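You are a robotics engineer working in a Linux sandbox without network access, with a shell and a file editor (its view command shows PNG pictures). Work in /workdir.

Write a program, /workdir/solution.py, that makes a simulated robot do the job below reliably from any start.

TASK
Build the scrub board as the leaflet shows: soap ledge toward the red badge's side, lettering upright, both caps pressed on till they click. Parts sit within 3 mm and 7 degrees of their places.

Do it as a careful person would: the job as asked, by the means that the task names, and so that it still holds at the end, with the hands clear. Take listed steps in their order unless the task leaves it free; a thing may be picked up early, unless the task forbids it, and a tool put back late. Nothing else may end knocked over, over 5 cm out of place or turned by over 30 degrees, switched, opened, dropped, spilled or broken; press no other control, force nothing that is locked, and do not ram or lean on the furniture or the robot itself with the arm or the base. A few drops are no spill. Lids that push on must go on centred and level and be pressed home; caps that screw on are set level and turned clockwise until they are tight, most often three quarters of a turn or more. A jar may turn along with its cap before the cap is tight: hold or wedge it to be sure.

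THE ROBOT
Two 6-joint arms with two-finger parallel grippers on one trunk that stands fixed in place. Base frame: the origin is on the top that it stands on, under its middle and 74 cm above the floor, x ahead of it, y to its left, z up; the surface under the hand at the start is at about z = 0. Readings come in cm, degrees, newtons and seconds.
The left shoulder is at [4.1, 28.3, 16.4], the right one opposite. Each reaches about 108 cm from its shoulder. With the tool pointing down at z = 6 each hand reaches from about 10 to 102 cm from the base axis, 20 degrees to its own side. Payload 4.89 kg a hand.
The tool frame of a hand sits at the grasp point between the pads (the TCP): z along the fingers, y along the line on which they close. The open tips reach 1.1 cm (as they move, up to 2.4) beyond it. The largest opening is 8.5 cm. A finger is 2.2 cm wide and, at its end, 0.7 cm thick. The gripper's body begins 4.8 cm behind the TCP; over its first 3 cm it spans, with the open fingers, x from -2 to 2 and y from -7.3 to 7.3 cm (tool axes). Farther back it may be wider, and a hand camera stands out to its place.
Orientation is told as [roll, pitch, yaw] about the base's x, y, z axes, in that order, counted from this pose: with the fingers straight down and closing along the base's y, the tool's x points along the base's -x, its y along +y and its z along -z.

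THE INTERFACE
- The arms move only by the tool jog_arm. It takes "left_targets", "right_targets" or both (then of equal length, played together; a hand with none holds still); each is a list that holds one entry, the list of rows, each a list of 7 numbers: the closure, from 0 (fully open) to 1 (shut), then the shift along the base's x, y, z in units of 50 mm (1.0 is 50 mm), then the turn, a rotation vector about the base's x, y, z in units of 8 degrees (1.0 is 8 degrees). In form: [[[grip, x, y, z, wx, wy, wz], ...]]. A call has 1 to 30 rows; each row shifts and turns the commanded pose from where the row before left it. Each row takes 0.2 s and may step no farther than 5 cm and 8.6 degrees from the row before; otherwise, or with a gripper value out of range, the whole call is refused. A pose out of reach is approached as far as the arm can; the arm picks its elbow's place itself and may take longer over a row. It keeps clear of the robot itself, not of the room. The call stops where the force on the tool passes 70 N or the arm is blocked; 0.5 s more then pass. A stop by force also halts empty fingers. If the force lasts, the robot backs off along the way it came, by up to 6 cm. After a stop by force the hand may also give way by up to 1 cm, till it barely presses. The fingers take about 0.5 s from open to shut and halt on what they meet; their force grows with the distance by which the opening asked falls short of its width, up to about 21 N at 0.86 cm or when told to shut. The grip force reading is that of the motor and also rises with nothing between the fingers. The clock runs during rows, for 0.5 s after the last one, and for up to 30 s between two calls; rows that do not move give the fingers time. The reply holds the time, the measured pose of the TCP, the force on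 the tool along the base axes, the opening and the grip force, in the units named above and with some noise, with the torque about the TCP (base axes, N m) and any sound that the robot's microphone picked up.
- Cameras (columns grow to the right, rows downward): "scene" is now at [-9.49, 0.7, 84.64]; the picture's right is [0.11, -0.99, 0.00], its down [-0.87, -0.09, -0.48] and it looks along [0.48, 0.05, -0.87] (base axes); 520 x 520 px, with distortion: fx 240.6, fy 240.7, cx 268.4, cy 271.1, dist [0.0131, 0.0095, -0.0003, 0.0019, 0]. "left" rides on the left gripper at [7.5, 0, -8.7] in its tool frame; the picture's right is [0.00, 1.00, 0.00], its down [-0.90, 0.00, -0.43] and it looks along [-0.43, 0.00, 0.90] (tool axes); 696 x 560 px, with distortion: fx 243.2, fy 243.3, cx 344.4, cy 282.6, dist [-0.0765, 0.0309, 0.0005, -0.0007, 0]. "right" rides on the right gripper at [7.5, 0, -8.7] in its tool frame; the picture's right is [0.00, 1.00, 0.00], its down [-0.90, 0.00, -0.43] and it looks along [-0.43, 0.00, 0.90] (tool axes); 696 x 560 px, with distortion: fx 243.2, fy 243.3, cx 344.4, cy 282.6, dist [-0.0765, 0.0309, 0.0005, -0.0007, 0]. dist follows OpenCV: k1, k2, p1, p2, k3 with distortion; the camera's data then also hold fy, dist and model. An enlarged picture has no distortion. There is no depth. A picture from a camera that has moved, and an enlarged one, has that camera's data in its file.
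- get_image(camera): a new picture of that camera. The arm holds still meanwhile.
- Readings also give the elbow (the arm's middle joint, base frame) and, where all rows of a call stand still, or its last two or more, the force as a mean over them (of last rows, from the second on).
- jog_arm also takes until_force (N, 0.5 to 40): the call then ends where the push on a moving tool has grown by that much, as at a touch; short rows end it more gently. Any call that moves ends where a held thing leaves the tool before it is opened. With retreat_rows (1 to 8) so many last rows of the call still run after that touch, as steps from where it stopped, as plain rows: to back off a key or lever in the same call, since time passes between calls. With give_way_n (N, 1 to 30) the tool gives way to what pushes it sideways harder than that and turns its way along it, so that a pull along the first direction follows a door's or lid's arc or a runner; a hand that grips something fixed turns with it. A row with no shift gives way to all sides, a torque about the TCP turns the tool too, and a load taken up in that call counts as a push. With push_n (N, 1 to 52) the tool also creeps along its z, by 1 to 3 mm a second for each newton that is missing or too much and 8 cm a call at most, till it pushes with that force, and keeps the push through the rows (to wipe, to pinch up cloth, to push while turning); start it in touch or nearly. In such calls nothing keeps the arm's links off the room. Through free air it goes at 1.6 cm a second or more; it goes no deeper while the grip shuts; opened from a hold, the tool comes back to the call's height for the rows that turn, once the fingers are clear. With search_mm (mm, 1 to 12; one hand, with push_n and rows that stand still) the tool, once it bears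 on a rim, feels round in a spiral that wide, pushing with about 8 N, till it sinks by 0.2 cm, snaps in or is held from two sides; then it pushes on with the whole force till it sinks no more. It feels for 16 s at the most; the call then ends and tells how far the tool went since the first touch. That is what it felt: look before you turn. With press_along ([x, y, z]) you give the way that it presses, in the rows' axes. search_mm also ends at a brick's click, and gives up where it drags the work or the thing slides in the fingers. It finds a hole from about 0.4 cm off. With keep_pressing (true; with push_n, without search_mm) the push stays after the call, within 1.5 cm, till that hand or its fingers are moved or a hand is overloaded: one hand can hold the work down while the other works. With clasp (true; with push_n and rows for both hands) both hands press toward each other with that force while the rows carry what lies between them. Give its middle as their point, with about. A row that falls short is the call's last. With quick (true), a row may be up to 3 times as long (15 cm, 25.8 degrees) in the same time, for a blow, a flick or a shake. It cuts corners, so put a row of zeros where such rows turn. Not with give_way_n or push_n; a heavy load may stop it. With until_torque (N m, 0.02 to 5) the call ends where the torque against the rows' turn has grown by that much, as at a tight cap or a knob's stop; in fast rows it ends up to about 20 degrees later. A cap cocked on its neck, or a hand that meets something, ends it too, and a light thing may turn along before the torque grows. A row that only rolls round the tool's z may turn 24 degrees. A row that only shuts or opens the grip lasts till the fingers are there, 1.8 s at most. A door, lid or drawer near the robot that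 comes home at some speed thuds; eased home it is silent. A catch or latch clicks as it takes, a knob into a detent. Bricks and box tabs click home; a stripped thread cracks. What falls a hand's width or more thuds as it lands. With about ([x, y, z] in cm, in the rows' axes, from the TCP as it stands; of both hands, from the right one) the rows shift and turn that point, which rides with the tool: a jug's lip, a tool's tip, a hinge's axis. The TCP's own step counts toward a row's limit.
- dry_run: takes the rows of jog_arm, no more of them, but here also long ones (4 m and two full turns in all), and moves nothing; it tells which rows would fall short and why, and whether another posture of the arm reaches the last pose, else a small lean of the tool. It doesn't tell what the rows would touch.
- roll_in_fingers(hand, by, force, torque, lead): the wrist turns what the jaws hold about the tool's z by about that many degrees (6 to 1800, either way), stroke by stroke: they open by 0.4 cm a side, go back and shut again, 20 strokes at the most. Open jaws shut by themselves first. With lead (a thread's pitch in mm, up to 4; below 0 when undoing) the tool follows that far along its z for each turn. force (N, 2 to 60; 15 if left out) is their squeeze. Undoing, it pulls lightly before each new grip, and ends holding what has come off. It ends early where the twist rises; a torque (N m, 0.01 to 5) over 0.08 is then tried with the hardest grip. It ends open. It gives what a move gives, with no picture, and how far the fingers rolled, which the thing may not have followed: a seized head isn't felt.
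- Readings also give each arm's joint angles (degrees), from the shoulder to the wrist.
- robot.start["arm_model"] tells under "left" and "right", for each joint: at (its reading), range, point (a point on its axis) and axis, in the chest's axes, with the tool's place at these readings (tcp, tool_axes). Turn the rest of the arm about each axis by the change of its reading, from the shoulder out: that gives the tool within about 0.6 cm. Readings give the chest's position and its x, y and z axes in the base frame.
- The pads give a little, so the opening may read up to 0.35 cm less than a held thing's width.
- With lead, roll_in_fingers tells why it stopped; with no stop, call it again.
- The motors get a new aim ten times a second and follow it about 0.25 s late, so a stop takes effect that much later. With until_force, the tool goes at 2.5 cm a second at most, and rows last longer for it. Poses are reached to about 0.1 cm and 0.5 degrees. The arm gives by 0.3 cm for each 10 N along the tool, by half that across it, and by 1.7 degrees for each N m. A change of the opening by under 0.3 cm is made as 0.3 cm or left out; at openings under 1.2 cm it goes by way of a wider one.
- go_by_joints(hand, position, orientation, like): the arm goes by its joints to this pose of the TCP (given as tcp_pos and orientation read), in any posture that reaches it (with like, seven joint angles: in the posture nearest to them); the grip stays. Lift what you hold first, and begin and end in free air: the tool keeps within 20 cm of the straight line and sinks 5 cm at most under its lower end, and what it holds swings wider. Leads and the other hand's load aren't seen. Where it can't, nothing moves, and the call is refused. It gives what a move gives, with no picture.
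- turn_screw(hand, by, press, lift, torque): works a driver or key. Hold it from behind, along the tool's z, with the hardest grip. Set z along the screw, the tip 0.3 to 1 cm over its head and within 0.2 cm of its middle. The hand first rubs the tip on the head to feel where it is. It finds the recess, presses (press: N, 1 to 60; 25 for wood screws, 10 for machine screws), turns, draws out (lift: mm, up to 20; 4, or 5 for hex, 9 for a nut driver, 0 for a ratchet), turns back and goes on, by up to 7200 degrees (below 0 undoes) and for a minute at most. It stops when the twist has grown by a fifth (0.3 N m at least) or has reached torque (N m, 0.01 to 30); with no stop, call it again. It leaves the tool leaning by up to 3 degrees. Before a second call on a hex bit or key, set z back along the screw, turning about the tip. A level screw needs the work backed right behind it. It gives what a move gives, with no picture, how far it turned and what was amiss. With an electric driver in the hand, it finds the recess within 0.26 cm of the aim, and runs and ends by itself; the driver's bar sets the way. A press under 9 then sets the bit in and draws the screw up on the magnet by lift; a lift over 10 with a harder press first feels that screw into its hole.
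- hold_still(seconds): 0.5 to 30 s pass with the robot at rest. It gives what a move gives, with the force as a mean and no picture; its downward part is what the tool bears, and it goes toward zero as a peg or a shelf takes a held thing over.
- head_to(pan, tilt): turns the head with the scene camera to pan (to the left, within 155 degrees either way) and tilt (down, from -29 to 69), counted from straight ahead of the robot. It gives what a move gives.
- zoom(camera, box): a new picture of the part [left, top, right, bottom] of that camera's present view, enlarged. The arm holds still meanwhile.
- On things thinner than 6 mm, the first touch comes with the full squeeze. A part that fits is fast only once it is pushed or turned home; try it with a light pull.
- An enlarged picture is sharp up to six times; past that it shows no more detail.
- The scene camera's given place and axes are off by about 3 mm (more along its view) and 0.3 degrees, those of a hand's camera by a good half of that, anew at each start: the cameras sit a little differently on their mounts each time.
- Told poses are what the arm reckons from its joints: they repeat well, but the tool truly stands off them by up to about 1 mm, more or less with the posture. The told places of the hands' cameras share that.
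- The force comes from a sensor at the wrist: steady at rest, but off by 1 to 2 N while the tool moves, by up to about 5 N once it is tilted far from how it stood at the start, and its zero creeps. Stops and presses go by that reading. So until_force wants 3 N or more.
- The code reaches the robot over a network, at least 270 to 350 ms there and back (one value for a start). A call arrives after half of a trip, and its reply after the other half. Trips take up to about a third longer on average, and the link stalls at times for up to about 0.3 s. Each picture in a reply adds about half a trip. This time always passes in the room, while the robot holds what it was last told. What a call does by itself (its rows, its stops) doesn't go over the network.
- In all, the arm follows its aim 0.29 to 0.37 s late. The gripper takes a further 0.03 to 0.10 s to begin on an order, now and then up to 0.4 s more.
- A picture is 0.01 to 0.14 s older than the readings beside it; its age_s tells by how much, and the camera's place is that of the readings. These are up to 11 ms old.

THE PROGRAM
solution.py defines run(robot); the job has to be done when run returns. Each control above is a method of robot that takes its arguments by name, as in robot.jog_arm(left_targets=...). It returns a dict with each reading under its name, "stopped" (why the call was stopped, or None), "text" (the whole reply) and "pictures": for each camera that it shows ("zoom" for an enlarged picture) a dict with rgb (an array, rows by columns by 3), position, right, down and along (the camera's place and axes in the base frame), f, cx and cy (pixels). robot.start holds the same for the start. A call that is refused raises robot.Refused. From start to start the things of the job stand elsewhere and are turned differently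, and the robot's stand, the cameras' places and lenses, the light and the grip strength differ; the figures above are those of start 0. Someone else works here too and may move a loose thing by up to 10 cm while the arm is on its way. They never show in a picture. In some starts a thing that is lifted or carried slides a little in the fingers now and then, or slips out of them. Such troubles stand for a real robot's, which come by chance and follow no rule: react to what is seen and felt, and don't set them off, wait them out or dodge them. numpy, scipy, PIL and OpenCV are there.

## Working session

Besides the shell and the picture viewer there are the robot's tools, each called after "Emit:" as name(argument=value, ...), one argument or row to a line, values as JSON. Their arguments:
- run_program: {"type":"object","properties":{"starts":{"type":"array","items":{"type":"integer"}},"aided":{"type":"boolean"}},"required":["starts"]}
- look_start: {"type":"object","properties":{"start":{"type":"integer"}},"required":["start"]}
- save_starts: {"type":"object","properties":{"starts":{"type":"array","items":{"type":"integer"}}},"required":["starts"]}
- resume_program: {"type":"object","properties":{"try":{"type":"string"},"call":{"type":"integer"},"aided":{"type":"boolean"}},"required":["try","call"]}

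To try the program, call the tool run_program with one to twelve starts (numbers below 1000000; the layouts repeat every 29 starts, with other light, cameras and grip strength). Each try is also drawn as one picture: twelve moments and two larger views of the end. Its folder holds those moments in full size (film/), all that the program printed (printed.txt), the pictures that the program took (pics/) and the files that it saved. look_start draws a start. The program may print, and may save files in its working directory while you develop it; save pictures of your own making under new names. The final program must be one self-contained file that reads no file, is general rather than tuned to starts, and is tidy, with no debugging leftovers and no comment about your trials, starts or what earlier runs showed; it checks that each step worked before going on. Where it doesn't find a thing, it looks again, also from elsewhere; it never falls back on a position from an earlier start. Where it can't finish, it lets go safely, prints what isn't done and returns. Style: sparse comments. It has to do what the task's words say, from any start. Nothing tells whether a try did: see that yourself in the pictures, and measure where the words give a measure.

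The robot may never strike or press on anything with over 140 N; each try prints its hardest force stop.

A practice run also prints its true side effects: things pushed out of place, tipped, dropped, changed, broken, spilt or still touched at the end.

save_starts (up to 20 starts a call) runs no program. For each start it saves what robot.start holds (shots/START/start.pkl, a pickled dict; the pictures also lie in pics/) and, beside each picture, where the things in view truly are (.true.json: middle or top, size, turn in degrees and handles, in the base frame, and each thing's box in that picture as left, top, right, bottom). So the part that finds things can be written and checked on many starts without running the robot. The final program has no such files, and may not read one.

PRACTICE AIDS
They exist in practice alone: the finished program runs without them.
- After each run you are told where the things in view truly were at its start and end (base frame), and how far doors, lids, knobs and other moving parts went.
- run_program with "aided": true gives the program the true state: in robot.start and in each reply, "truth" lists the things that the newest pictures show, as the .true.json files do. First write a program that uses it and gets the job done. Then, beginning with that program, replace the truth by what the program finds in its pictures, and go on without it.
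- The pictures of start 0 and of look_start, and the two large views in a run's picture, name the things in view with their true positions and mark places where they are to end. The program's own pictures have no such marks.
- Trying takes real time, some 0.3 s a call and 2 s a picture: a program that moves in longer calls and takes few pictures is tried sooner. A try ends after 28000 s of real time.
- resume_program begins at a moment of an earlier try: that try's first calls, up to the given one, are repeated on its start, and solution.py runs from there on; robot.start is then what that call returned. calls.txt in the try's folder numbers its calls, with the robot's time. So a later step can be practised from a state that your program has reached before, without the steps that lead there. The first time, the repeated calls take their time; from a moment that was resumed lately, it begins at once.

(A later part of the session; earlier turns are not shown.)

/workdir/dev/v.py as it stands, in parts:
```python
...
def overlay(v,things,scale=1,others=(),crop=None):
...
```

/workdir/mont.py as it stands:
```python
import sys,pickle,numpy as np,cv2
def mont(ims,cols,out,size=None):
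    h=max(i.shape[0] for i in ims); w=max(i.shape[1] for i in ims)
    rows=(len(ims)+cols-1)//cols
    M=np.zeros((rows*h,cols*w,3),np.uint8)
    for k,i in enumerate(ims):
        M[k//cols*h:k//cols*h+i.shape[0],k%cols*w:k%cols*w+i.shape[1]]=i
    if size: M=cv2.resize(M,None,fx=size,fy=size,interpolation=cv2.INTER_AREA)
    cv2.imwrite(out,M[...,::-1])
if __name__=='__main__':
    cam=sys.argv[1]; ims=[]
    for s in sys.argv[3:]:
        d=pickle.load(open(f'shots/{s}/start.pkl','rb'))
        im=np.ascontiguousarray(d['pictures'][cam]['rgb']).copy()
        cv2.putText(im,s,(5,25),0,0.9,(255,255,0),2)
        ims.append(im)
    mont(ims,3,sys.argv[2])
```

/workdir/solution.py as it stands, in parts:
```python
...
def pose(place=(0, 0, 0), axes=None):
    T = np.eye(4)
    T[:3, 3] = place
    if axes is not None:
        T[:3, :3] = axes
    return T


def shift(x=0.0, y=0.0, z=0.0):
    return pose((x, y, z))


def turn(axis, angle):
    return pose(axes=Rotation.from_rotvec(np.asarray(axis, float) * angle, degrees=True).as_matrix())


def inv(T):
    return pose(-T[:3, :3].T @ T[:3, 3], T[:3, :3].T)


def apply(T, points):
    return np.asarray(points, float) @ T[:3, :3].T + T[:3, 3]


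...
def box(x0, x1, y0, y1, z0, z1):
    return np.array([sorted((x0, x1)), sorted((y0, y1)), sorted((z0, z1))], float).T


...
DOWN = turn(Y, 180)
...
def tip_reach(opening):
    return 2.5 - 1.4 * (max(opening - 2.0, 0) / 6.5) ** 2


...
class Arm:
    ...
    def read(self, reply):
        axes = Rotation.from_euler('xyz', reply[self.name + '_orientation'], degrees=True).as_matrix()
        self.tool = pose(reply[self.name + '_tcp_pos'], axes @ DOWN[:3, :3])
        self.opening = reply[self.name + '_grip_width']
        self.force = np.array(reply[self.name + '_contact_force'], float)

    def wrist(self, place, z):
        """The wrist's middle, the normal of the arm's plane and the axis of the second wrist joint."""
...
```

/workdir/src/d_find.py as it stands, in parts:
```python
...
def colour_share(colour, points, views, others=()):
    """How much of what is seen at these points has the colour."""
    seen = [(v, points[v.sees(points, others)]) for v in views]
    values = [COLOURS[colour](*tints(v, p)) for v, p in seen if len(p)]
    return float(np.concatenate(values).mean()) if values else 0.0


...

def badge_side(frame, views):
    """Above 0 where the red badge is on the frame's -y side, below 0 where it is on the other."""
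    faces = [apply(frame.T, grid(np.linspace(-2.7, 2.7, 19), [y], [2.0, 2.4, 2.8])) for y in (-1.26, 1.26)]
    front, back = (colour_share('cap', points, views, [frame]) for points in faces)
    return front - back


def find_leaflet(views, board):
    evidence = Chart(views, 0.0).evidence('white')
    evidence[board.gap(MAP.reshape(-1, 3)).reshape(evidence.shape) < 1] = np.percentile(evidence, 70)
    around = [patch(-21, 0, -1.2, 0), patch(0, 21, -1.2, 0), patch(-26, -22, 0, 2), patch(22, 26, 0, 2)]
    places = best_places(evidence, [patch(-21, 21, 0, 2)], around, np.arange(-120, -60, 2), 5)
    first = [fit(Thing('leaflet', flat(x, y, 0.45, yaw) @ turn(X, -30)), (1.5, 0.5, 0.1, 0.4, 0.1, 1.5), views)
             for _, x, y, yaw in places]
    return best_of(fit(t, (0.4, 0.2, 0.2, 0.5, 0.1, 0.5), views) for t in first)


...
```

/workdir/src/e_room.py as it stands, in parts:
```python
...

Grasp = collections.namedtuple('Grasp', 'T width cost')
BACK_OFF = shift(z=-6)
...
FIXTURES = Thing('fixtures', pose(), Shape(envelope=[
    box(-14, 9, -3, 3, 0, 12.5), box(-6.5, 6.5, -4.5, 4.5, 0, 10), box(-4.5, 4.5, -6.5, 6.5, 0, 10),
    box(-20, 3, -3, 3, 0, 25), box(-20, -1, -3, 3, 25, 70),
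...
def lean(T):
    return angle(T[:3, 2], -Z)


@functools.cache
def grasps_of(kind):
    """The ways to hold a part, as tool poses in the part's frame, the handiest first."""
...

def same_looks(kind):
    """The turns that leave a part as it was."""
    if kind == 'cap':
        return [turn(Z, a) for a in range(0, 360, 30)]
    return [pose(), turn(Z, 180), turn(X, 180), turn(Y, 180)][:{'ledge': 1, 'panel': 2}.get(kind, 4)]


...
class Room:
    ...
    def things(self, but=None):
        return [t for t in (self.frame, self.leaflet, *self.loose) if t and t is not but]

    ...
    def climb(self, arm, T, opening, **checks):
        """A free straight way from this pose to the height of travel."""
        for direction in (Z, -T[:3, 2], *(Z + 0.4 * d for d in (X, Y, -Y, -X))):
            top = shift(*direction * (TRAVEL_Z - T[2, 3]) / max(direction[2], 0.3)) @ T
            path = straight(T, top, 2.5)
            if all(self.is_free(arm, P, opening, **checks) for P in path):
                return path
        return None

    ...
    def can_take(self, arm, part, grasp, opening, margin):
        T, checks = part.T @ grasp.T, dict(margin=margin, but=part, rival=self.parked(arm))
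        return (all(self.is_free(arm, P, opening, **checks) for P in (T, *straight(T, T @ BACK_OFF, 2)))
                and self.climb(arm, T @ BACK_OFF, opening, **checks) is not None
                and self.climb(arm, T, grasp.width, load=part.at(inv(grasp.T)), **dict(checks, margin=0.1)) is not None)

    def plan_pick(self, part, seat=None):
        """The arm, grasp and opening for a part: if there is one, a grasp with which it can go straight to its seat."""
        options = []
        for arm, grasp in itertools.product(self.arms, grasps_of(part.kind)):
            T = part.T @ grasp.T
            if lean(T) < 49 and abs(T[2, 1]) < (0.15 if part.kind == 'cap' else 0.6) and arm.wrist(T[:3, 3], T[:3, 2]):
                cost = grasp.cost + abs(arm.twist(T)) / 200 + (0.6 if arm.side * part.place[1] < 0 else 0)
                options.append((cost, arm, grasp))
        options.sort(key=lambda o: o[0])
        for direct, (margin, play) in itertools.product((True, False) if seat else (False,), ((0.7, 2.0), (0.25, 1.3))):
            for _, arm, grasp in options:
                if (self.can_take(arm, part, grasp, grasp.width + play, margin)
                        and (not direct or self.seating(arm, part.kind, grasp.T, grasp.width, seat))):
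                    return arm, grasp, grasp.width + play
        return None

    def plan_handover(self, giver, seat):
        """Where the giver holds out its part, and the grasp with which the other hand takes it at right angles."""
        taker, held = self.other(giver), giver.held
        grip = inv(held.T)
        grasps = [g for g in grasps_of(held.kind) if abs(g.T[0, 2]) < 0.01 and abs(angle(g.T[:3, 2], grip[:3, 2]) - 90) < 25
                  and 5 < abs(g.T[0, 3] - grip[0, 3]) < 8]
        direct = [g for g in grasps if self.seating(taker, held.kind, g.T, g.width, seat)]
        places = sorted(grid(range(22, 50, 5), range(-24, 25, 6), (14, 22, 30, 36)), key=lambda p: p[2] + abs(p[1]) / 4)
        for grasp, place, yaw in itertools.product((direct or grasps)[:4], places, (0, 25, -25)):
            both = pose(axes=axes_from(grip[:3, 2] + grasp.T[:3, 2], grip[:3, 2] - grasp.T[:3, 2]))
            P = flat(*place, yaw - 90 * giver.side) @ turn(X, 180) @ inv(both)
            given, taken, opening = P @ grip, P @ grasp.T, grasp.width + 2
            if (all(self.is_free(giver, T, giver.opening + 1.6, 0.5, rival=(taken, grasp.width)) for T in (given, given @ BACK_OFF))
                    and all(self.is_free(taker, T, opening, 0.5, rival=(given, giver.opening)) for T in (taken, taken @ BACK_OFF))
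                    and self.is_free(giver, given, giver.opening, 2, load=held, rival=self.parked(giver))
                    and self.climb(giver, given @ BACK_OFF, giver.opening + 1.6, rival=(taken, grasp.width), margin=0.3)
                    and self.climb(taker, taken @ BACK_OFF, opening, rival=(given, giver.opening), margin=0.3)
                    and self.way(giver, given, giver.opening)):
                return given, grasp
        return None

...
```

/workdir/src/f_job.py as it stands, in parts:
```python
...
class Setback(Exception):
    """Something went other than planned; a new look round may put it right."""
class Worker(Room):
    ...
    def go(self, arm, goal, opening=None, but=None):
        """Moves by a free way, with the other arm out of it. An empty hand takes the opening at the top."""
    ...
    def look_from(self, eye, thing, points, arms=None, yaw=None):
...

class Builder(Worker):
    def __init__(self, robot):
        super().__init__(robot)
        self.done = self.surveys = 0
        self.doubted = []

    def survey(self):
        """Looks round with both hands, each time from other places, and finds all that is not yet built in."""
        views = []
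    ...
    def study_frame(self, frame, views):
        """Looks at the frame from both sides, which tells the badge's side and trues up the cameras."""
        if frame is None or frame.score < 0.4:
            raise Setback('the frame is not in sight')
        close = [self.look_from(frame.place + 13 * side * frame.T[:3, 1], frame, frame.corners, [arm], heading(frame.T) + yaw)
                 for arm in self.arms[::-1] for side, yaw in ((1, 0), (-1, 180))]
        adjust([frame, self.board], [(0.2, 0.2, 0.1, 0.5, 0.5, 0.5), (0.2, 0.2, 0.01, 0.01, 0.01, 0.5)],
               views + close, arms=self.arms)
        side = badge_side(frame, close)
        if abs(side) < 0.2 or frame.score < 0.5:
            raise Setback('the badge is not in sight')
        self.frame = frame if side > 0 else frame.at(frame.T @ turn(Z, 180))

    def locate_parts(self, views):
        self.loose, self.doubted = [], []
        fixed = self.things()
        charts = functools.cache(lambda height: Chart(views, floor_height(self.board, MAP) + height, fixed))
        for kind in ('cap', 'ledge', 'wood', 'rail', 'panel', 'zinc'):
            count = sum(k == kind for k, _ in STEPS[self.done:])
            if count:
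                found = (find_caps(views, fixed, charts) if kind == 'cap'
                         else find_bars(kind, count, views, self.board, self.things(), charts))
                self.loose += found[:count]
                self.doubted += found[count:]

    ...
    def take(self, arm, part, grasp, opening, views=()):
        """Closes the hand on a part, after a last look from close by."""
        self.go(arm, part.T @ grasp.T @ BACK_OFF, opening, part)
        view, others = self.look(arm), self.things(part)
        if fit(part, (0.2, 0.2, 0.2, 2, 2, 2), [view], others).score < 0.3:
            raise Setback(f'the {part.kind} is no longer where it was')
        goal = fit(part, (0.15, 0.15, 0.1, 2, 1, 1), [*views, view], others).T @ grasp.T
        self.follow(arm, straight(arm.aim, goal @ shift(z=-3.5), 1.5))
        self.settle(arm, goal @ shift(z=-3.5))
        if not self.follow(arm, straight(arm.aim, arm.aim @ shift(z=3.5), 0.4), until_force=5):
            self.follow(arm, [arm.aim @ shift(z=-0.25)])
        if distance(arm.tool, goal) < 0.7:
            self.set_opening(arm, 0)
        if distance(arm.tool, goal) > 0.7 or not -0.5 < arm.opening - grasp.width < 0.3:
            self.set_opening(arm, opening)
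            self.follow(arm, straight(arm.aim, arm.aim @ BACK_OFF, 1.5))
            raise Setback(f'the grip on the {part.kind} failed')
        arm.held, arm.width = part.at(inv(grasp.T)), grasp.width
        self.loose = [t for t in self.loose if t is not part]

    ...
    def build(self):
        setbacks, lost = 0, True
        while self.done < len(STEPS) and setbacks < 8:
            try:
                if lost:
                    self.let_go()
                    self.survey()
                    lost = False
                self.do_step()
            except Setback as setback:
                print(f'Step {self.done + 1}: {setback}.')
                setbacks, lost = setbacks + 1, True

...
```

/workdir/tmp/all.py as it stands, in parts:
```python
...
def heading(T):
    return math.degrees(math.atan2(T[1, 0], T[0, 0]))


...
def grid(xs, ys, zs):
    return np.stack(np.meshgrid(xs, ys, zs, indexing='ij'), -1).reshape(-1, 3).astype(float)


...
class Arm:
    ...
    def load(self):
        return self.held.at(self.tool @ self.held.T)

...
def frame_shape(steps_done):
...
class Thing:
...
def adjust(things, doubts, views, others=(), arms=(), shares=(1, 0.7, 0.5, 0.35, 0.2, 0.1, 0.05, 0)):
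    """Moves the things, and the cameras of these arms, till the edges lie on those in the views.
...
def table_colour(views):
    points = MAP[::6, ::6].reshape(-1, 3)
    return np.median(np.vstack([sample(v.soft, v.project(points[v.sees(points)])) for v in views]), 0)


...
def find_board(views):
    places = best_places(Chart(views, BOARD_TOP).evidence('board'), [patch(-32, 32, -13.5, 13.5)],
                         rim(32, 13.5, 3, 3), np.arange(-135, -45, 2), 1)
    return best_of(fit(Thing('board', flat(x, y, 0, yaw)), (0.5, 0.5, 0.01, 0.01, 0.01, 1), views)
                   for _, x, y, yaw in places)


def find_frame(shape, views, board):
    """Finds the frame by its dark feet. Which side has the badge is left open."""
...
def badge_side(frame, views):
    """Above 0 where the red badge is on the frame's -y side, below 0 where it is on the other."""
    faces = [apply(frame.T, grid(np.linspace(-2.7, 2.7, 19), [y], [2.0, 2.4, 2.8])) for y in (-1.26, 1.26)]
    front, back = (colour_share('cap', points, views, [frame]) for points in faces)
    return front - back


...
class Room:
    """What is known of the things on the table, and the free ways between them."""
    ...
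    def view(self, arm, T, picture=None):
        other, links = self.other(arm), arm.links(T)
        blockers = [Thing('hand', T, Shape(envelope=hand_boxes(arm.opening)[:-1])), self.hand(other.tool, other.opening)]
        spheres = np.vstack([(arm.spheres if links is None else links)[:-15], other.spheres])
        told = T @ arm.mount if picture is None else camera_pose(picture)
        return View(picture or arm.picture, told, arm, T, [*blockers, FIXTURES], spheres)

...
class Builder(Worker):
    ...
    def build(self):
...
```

View /workdir/tmp/a.png

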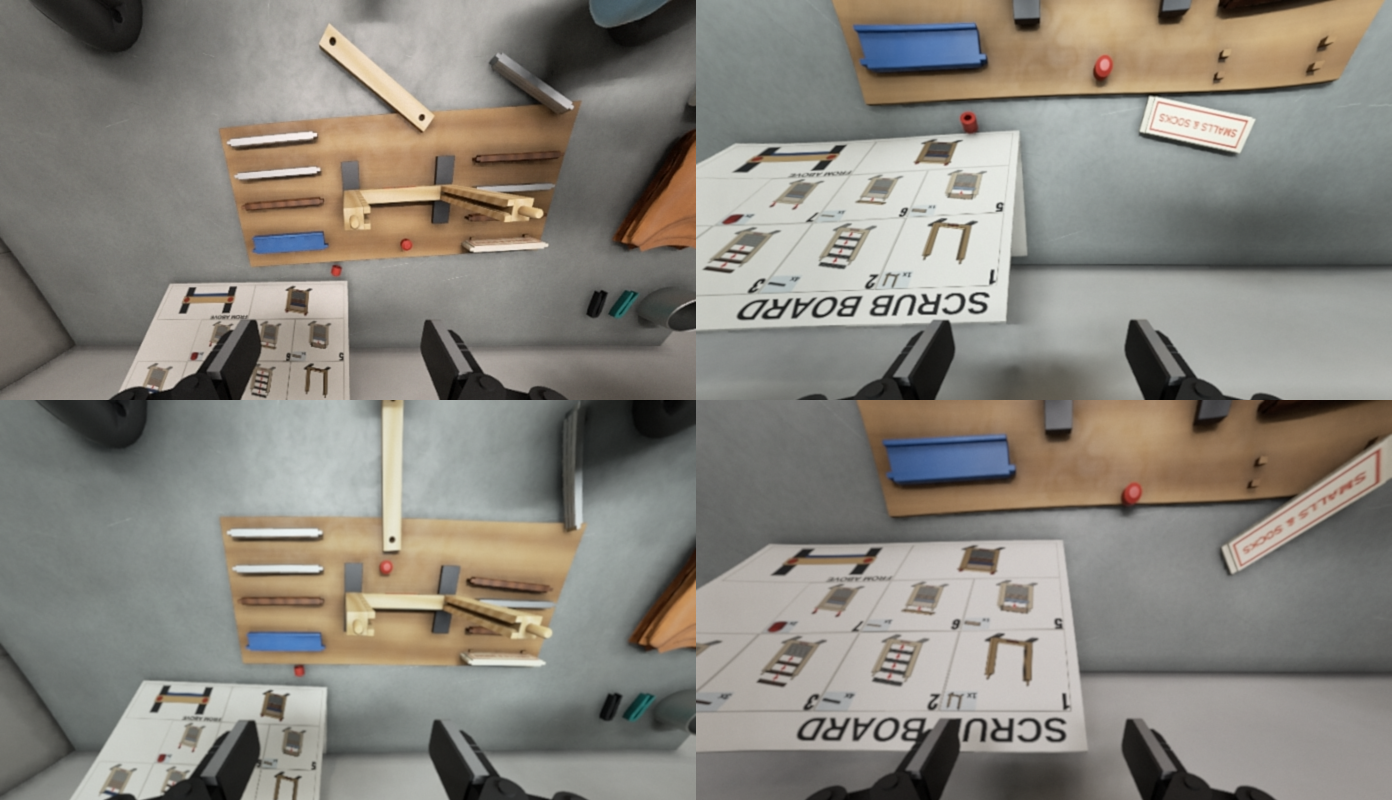

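```bash
cd /workdir; cat > src/z_dev.py <<'E'


# DEV
import pickle, time, traceback
LOG = []
def show(T): return '(%.2f %.2f %.2f) ypr %s' % (*T[:3, 3], Rotation.from_matrix(T[:3, :3]).as_euler('ZYX', degrees=True).round(1))
def brief(v):
    if isinstance(v, Thing): return '%s %.2f %s' % (v.kind, v.score, show(v.T))
    if isinstance(v, Arm): return v.name
    if isinstance(v, Grasp): return 'G[%s w%.1f c%.1f]' % (show(v.T), v.width, v.cost)
    if isinstance(v, View): return 'view%d' % getattr(v, 'n', -1)
    if isinstance(v, np.ndarray): return show(v) if v.shape == (4, 4) else str(v.round(2)) if v.size < 7 else '..'
    if isinstance(v, (tuple, list)): return '[' + ', '.join(map(brief, v)) + ']'
    if isinstance(v, float): return '%.2f' % v
    return str(v)
def traced(cls, name, after=None):
    f = getattr(cls, name)
    def g(self, *a, **k):
        r = f(self, *a, **k)
        print('  #%d %s %s -> %s %s' % (len(LOG), name, brief(a), brief(r), after(self, *a) if after else ''))
        return r
    setattr(cls, name, g)
for n in ('inspect', 'plan_handover', 'plan_set_down', 'lower', 'is_seated', 'press_cap', 'hand_over'):
    traced(Builder, n)
traced(Builder, 'take', lambda s, arm, *a: 'open %.2f' % arm.opening)
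traced(Builder, 'check_hold', lambda s, arm, *a: ('%s' % brief(arm.held) + ' seen %.2f' % a[0].blockers[-1].score) if a else 'open %.2f' % arm.opening)
traced(Builder, 'track_frame', lambda s, *a: brief(s.frame))
traced(Builder, 'study_frame', lambda s, *a: brief(s.frame) + brief([a.camera_fix for a in s.arms]))
traced(Builder, 'survey', lambda s: '\n      ' + '\n      '.join(brief(t) for t in [s.board] + s.things()) + '\n      doubted ' + brief(s.doubted))
VIEWS = []
_look = Builder.look
def look(self, *a):
    v = _look(self, *a); v.n = len(VIEWS); VIEWS.append(v); return v
Builder.look = look
class Recorder:
    def __init__(self, robot): self.robot, self.start, self.Refused = robot, robot.start, robot.Refused; self.keep('start', {}, robot.start)
    def keep(self, name, k, r):
        LOG.append((name, k, dict(r, pictures={c: {a: b for a, b in p.items() if a != 'rgb'} for c, p in r.get('pictures', {}).items()})))
    def __getattr__(self, name):
        def f(**k):
            r = getattr(self.robot, name)(**k); self.keep(name, k, r)
            notes = [l for l in r['text'].split('\n') if l.startswith(('heard', 'stopped')) or 'reach' in l]
            if r['stopped'] or notes:
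                h = 'left' if 'left_targets' in k else 'right'
                print('  #%d t=%.0f %s | %s | z %.2f F %s' % (len(LOG) - 1, r['time_s'], r['stopped'], notes, r[h + '_tcp_pos'][2], r[h + '_contact_force']))
            return r
        return f
_run = run
def run(robot):
    t0 = time.process_time()
    try: _run(Recorder(robot))
    except Exception as e:
        if type(e).__name__ == 'EndOfTape': raise
        print(traceback.format_exc())
    finally:
        if not hasattr(robot, 'tape'): pickle.dump(LOG, open('log.pkl', 'wb'))
        print('calls', len(LOG), 'views', len(VIEWS), 'cpu %.0f' % (time.process_time() - t0), 'robot time', LOG[-1][2]['time_s'])
E
cat > build.sh <<'E'
#!/bin/sh
cd /workdir
if [ "$1" = final ]; then cat src/[a-x]_*.py > solution.py; else cat src/[a-z]_*.py > solution.py; fi
python3 -m py_compile solution.py && wc -l solution.py
E
chmod +x build.sh
python3 - <<'E'
def sub(f,a,b,n=1):
    s=open(f).read(); assert s.count(a)>=1,(f,a); open(f,'w').write(s.replace(a,b,n))
E_='src/e_room.py'
s=open(E_).read()
i=s.index('@functools.cache\ndef grasps_of'); j=s.index('def same_looks')
s=s[:i]+'''def cap_grasps():
    for yaw, pitch in itertools.product(range(0, 360, 15), range(-180, 180, 15)):
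        tilt = math.radians(min(abs(pitch), 180 - abs(pitch), 45))
        depth = min(0.55, (0.9 - 1.1 * math.sin(tilt)) / math.cos(tilt))
        for lift in (0, 0.5) if depth > 0.2 else (0,):
            T = turn(Z, yaw) @ turn(Y, pitch) @ DOWN @ shift(z=depth - lift - tip_reach(2.2))
            yield Grasp(T, 2.2, abs(pitch) / 10 + 4 * lift, 0)
    for yaw, flip, depth in itertools.product(range(0, 360, 15), (90, -90), (0.5, 0.05)):
        yield Grasp(turn(Z, yaw) @ turn(X, flip) @ shift(z=depth - tip_reach(2.1)), 2.1, 14 - depth, 0)


def bar_grasps(kind):
    for roll, yaw in itertools.product((0, 90, 180, -90), (0, 180)):
        side = turn(X, roll) @ turn(Z, yaw)
        corners = apply(inv(side), Thing(kind, pose()).corners)
        (end, y0, z0), (_, y1, z1) = corners.min(0), corners.max(0)
        offsets = (2.3, 3, 1.6, 0, -2.3, -3, 4.5, -4.5) if roll % 180 == 0 else (-3, 3, -4.5, 4.5, 0)
        lifts = (1.5, 2.6) if z1 - z0 > 3 else (0.45, 1.1) if z1 - z0 > 1.95 else (0.32, 0.7)
        for (rank, offset), (high, lift), pitch, skew in itertools.product(
                enumerate((*offsets, end + 2, -end - 2)), enumerate(lifts), (0, 10, -10, 20, -20, 30, -30), (0, 12, -12)):
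            tips = shift(offset, (y0 + y1) / 2, z0 + lift + 1.1 * math.sin(math.radians(abs(pitch))))
            T = side @ tips @ turn(Y, pitch) @ DOWN @ shift(z=-tip_reach(y1 - y0))
            yield Grasp(T, y1 - y0, rank / 2 + 2.5 * high + abs(pitch) / 7 + abs(skew) / 3, skew)


@functools.cache
def grasps_of(kind):
    """The ways to hold a part, as tool poses in the part's frame, the handiest first."""
    return sorted(cap_grasps() if kind == 'cap' else bar_grasps(kind), key=lambda g: g.cost)


def grasp_pose(part, grasp):
    """Where the tool closes. With a skew, the pads roll the part into line."""
    return part.T @ turn(X, grasp.skew) @ grasp.T


'''+s[j:]
s=s.replace("'T width cost')","'T width cost skew')")
s=s.replace("T, checks = part.T @ grasp.T, dict","T, checks = grasp_pose(part, grasp), dict")
s=s.replace("""            T = part.T @ grasp.T
            if lean(T) < 49 and abs(T[2, 1]) < (0.15 if part.kind == 'cap' else 0.6) and arm.wrist(T[:3, 3], T[:3, 2]):
""","""            T = grasp_pose(part, grasp)
            level = 0.15 if part.kind == 'cap' else abs((part.T @ grasp.T)[2, 1]) if grasp.skew else 0.6
            if lean(T) < 49 and abs(T[2, 1]) < level and arm.wrist(T[:3, 3], T[:3, 2]):
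""")
s=s.replace("if abs(g.T[0, 2]) < 0.01 and abs(angle","if not g.skew and abs(g.T[0, 2]) < 0.01 and abs(angle")
s=s.replace("box(-14, 9, -3, 3, 0, 12.5)","box(-14, 9, -3, 3, 6.5, 12.5)").replace("*(Z + 0.4 * d for d in (X, Y, -Y, -X))","*(Z + 0.4 * d for d in (X, Y, -Y, -X)), Z + 0.7 * X")
open(E_,'w').write(s)
F='src/f_job.py'
sub(F,"self.go(arm, part.T @ grasp.T @ BACK_OFF, opening, part)","self.go(arm, grasp_pose(part, grasp) @ BACK_OFF, opening, part)")
sub(F,"goal = fit(part, (0.15, 0.15, 0.1, 2, 1, 1), [*views, view], others).T @ grasp.T","goal = grasp_pose(fit(part, (0.15, 0.15, 0.1, 2, 1, 1), [*views, view], others), grasp)")
E
./build.sh
```

```text
1545 solution.py
```

Emit:
run_program(
  starts=[17],
)

```text
start 17: the program ran to its end; ended at 724 s after 322 calls; force stops 0; side effects: none; picture: runs/010_start17/film.png
truly, at the start (base frame, cm): scrub board frame middle [37.1, 3.0, 14.0], turned -90.0 degrees; zinc slat middle [25.3, 32.5, 1.9], turned 89.0 degrees; zinc slat middle [31.9, -19.2, 1.9], turned -90.0 degrees; zinc slat middle [37.2, 31.0, 1.9], turned 104.0 degrees; zinc slat middle [26.3, -19.2, 1.9], turned -90.0 degrees; wooden slat middle [31.2, 30.7, 1.9], turned -79.0 degrees; wooden slat middle [37.5, -19.2, 1.9], turned -90.0 degrees; wooden slat middle [42.5, 25.2, 1.9], turned -90.0 degrees; soap ledge middle [45.4, -19.2, 1.9], turned -90.0 degrees; head panel middle [48.1, 25.2, 3.1], turned -90.0 degrees; crown rail middle [24.6, 2.2, 1.6], turned -89.0 degrees; dowel cap middle [48.9, 1.6, 2.0], turned 49.0 degrees; dowel cap middle [31.5, 0.0, 2.0], turned -90.0 degrees; scrubber parts board middle [37.1, 3.0, 0.9], turned -90.0 degrees; filter board middle [60.0, -2.0, 68.5], turned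 -90.0 degrees; scrub board leaflet middle [63.0, -26.6, 13.3], turned -88.0 degrees
truly, at the end (base frame, cm): scrub board frame middle [37.1, 3.0, 14.0], turned -90.0 degrees; zinc slat middle [25.3, 32.5, 1.9], turned 89.0 degrees; zinc slat middle [31.9, -19.2, 1.9], turned -90.0 degrees; zinc slat middle [37.2, 31.0, 1.9], turned 104.0 degrees; zinc slat middle [26.3, -19.2, 1.9], turned -90.0 degrees; wooden slat middle [31.2, 30.7, 1.9], turned -79.0 degrees; wooden slat middle [37.5, -19.2, 1.9], turned -90.0 degrees; wooden slat middle [42.5, 25.2, 1.9], turned -90.0 degrees; soap ledge middle [45.4, -19.2, 1.9], turned -90.0 degrees; head panel middle [48.1, 25.2, 3.1], turned -90.0 degrees; crown rail middle [24.6, 2.2, 1.6], turned -89.0 degrees; dowel cap middle [48.9, 1.6, 2.0], turned 49.0 degrees; dowel cap middle [31.5, 0.0, 2.0], turned -90.0 degrees; folded orange t-shirt middle [35.1, 64.0, 3.1], turned -89.0 degrees; folded orange t-shirt middle [36.1, 64.4, 1.0], turned -91.0 degrees; scrub board leaflet middle [63.0, -26.6, 13.3], turned -88.0 degrees
Step 1: the badge is not in sight.
Step 1: the badge is not in sight.
Step 1: the badge is not in sight.
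Step 1: the badge is not in sight.
Step 1: the badge is not in sight.
Step 1: the badge is not in sight.
Step 1: the badge is not in sight.
Step 1: the badge is not in sight.
Not done: zinc, zinc, zinc, zinc, wood, wood, wood, ledge, panel, rail, cap, cap
calls 323 views 152 cpu 48 robot time 723.5
```

```bash
cd /workdir; cat > dev/r.py <<'E'
# replay of a recorded run: B=replay('runs/010_start17', upto=call)
exec(open('/workdir/dev/v.py').read())
exec(open('/workdir/src/z_dev.py').read())
class EndOfTape(BaseException): pass
class Tape:
    class Refused(Exception): pass
    def __init__(s,d,upto):
        s.tape=pickle.load(open(d+'/log.pkl','rb')); s.upto=upto; s.i=0
        s.files=[f for f in sorted(glob.glob(d+'/pics/*.png')) if not os.path.basename(f).startswith('000')]
        s.files.sort(key=lambda f:int(os.path.basename(f).split('_')[0]))
        s.start=s.tape[0][2]; s.k=0
        for c,p in s.start['pictures'].items(): p['rgb']=cv2.imread(f'{d}/pics/000_{c}.png')[...,::-1].copy()
    def __getattr__(s,name):
        def f(**k):
            s.i+=1
            if s.i>=min(len(s.tape),s.upto+1): raise EndOfTape()
            n,a,r=s.tape[s.i]
            if n!=name: print('diverged at',s.i,n,name); raise EndOfTape()
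            for c,p in r['pictures'].items(): p['rgb']=cv2.imread(s.files[s.k])[...,::-1].copy(); s.k+=1
            return r
        return f
def rundir(d): return d if '/' in str(d) else sorted(glob.glob(f'/workdir/runs/*_start{d}'))[-1]
def replay(d,upto=10**9,quiet=True):
    import io,contextlib
    LOG.clear(); VIEWS.clear()
    B=Builder(Recorder(Tape(rundir(d),upto)))
    try:
        with contextlib.redirect_stdout(io.StringIO() if quiet else sys.stdout): B.build()
    except EndOfTape: pass
    return B
def all_views(d):
    """every picture of a run as a View, without running the logic"""
    t=Tape(rundir(d),10**9); R=Room(t.start); out=[]
    for i,(n,a,r) in enumerate(t.tape[1:],1):
        for arm in R.arms:
            if arm.name+'_tcp_pos' in r: arm.read(r)
        for c,p in r['pictures'].items():
            p['rgb']=cv2.imread(t.files[t.k])[...,::-1].copy(); t.k+=1
            arm=R.arms[a['camera']=='right']; v=R.view(arm,arm.tool,p); v.call=i; v.n=len(out); out.append(v)
    for arm in R.arms: arm.grey=table_colour([v for v in out[:8] if v.arm is arm])
    return R,out
E
cat > tmp/q.py <<'E'
exec(open('dev/r.py').read())
R,V=all_views(17); views=V[:8]
b=find_board(views); f=find_frame(frame_shape(0),views,b); print(brief(b),brief(f))
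close=V[8:12]
adjust([f,b],[(0.2, 0.2, 0.1, 0.5, 0.5, 0.5), (0.2, 0.2, 0.01, 0.01, 0.01, 0.5)],views+close,arms=R.arms); print(brief(b),brief(f),[a.camera_fix for a in R.arms])
print([badge_side(f,[v]) for v in close])
mont([overlay(v,[f]) for v in close],2,'tmp/a.png')
E
python3 tmp/q.py; ls runs/010_start17/pics | head -12
```

```text
000_left.json
000_left.png
000_right.json
000_right.png
000_scene.json
000_scene.png
004_left.json
004_left.png
006_left.json
006_left.png
009_left.json
009_left.pngTraceback (most recent call last):
  File "/workdir/tmp/q.py", line 2, in <module>
    R,V=all_views(17); views=V[:8]
        ~~~~~~~~~^^^^
  File "<string>", line 33, in all_views
  File "<string>", line 8, in __init__
FileNotFoundError: [Errno 2] No such file or directory: '/workdir/runs/010_start17/log.pkl'
```

View /workdir/tmp/a.png

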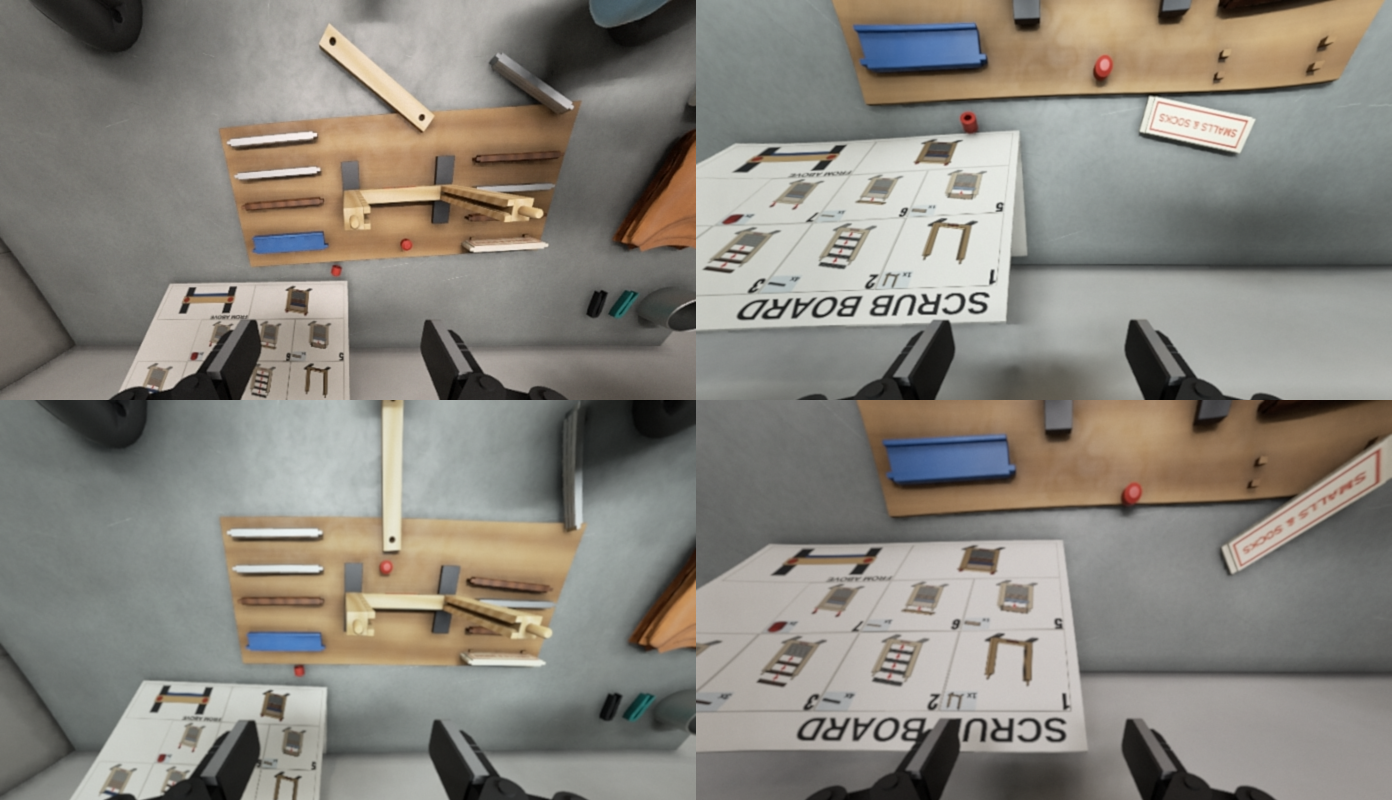

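```bash
cd /workdir; python3 - <<'E'
s=open('src/z_dev.py').read()
s=s.replace("if not hasattr(robot, 'tape'): pickle.dump(LOG, open('log.pkl', 'wb'))","pickle.dump(LOG, open('log.pkl', 'wb'))")
s=s.replace("LOG = []\n","LOG = []\nLINES = []\n_print = print\ndef note(*a):\n    LINES.append(' '.join(map(str, a)))\ndef print(*a, **k):\n    note(*a); _print(*a, **k)\n")
s=s.replace("print('  #","note('  #")
s=s.replace("        print('calls'","        open('log.txt', 'w').write('\\n'.join(LINES) + '\\n')\n        print('calls'")
open('src/z_dev.py','w').write(s)
s=open('dev/r.py').read()
s=s.replace("LOG.clear(); VIEWS.clear()","LOG.clear(); VIEWS.clear(); LINES.clear()")
open('dev/r.py','w').write(s)
import glob,cv2,sys
from mont import mont
fs=sorted(f for f in glob.glob('runs/010_start17/pics/*.png') if '000' not in f)[8:12]; print(fs)
mont([cv2.imread(f)[...,::-1] for f in fs],2,'tmp/a.png')
E
```

```text
['runs/010_start17/pics/026_zoom.png', 'runs/010_start17/pics/029_zoom.png', 'runs/010_start17/pics/033_zoom.png', 'runs/010_start17/pics/036_zoom.png']
```

View /workdir/tmp/a.png

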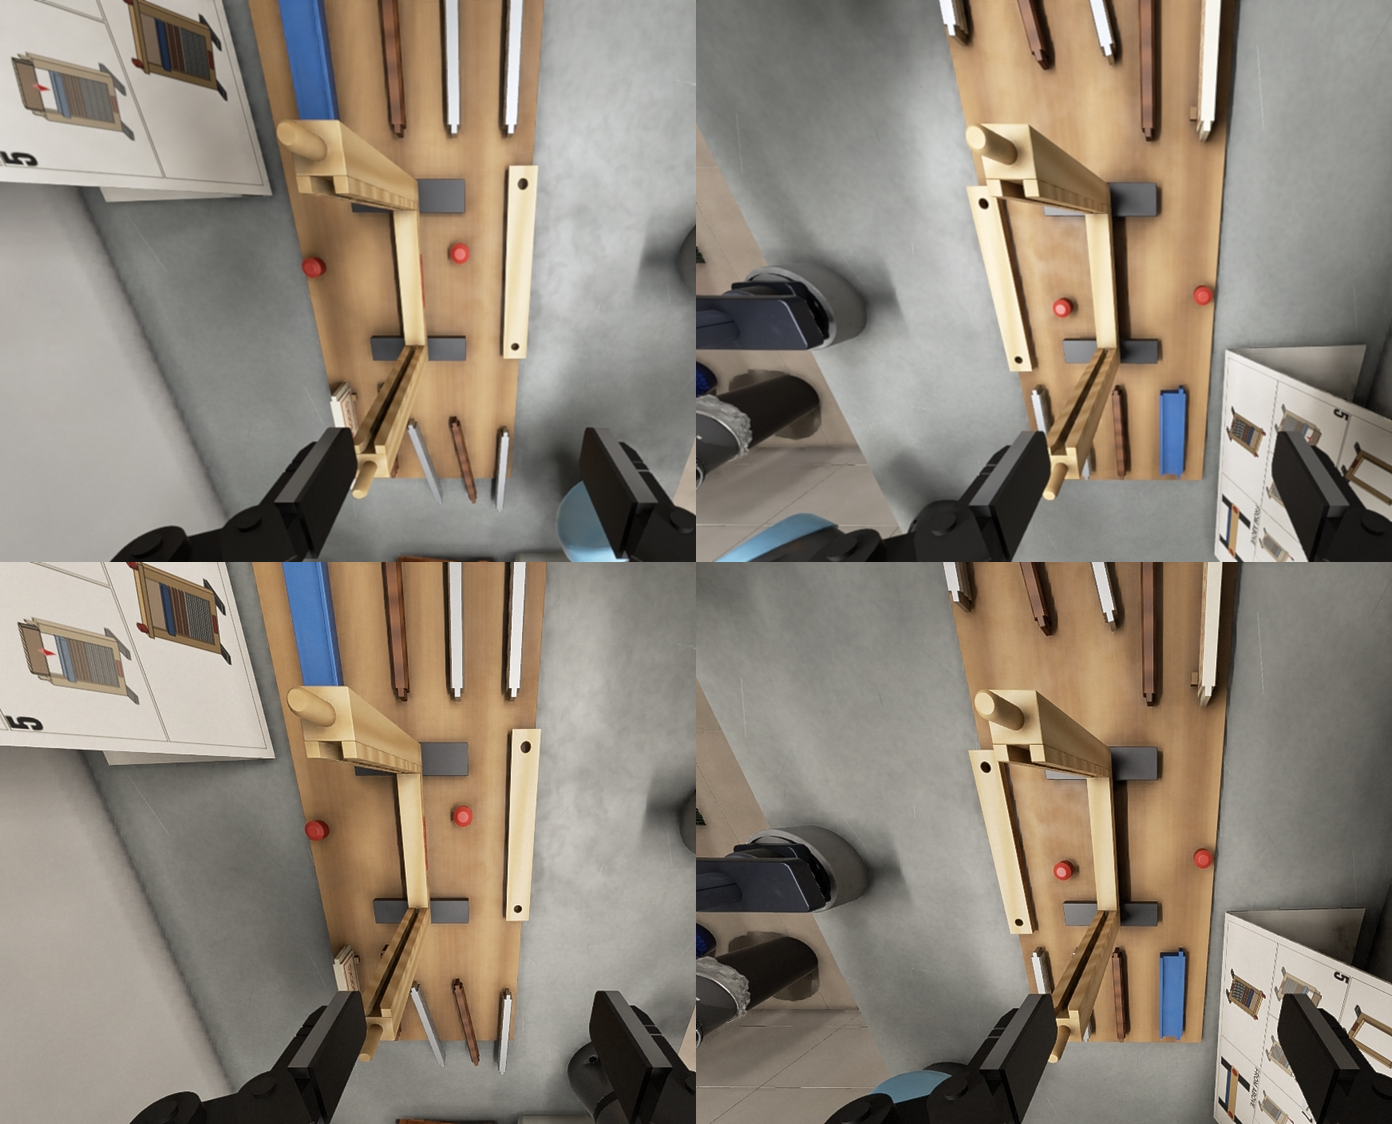

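```bash
cd /workdir; python3 - <<'E'
def sub(f,a,b,n=1):
    s=open(f).read(); assert s.count(a)>=1,(f,a); open(f,'w').write(s.replace(a,b,n))
F='src/f_job.py'
s=open(F).read()
i=s.index("        close = [self.look_from(frame.place + 13"); j=s.index("    def locate_parts")
s=s[:i]+'''        close = [self.look_from(frame.place + 8 * side * frame.T[:3, 1], frame, frame.corners, [arm], heading(frame.T) + yaw)
                 for arm in self.arms[::-1] for side, yaw in ((1, 0), (-1, 180))]
        adjust([frame, self.board], [(0.2, 0.2, 0.1, 0.5, 0.5, 0.5), (0.2, 0.2, 0.01, 0.01, 0.01, 0.5)],
               views + close, arms=self.arms)
        for T in sorted((frame.T, frame.T @ turn(Z, 180)), key=lambda T: -T[0, 1]) if frame.score > 0.5 else ():
            badge = apply(T, grid(np.linspace(-2.7, 2.7, 19), [-1.26], [2.1, 2.4, 2.7]))
            view = self.look_from(frame.place - 19 * T[:3, 1], frame, badge)
            if colour_share('cap', badge, [view], [frame]) > 0.3:
                self.frame = frame.at(T)
                return
        raise Setback('the badge is not in sight')

'''+s[j:]
open(F,'w').write(s)
D='src/d_find.py'
s=open(D).read()
i=s.index('def badge_side'); j=s.index('def find_leaflet')
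open(D,'w').write(s[:i]+s[j:])
sub(F,"setbacks < 8","setbacks < MOST_SETBACKS")
sub(F,"class Builder(Worker):","MOST_SETBACKS = 8\n\n\nclass Builder(Worker):")
s=open('src/z_dev.py').read().replace("LOG = []\n","MOST_SETBACKS = 2\nLOG = []\n",1); open('src/z_dev.py','w').write(s)
E
./build.sh
```

```text
1552 solution.py
```

Emit:
run_program(
  starts=[17],
)

```text
start 17: the program ran to its end; ended at 109 s after 46 calls; force stops 0; side effects: none; picture: runs/011_start17/film.png
truly, at the start (base frame, cm): scrub board frame middle [37.1, 3.0, 14.0], turned -90.0 degrees; zinc slat middle [25.3, 32.5, 1.9], turned 89.0 degrees; zinc slat middle [31.9, -19.2, 1.9], turned -90.0 degrees; zinc slat middle [37.2, 31.0, 1.9], turned 104.0 degrees; zinc slat middle [26.3, -19.2, 1.9], turned -90.0 degrees; wooden slat middle [31.2, 30.7, 1.9], turned -79.0 degrees; wooden slat middle [37.5, -19.2, 1.9], turned -90.0 degrees; wooden slat middle [42.5, 25.2, 1.9], turned -90.0 degrees; soap ledge middle [45.4, -19.2, 1.9], turned -90.0 degrees; head panel middle [48.1, 25.2, 3.1], turned -90.0 degrees; crown rail middle [24.6, 2.2, 1.6], turned -89.0 degrees; dowel cap middle [48.9, 1.6, 2.0], turned 49.0 degrees; dowel cap middle [31.5, 0.0, 2.0], turned -90.0 degrees; scrubber parts board middle [37.1, 3.0, 0.9], turned -90.0 degrees; filter board middle [60.0, -2.0, 68.5], turned -90.0 degrees; scrub board leaflet middle [63.0, -26.6, 13.3], turned -88.0 degrees
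truly, at the end (base frame, cm): scrub board frame middle [37.1, 3.0, 14.0], turned -90.0 degrees; zinc slat middle [25.3, 32.5, 1.9], turned 89.0 degrees; zinc slat middle [31.9, -19.2, 1.9], turned -90.0 degrees; zinc slat middle [37.2, 31.0, 1.9], turned 104.0 degrees; zinc slat middle [26.3, -19.2, 1.9], turned -90.0 degrees; wooden slat middle [31.2, 30.7, 1.9], turned -79.0 degrees; wooden slat middle [37.5, -19.2, 1.9], turned -90.0 degrees; wooden slat middle [42.5, 25.2, 1.9], turned -90.0 degrees; soap ledge middle [45.4, -19.2, 1.9], turned -90.0 degrees; head panel middle [48.1, 25.2, 3.1], turned -90.0 degrees; crown rail middle [24.6, 2.2, 1.6], turned -89.0 degrees; dowel cap middle [48.9, 1.6, 2.0], turned 49.0 degrees; dowel cap middle [31.5, 0.0, 2.0], turned -90.0 degrees; folded orange t-shirt middle [35.1, 64.0, 3.1], turned -89.0 degrees; folded orange t-shirt middle [36.1, 64.4, 1.0], turned -91.0 degrees; scrubber parts board middle [37.1, 3.0, 0.9], turned -90.0 degrees
Step 1: the grip on the zinc failed.
Step 1: the left arm was stopped: None.
At the end: the left arm was stopped: None.
Not done: zinc, zinc, zinc, zinc, wood, wood, wood, ledge, panel, rail, cap, cap
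calls 47 views 16 cpu 18 robot time 109.0
```

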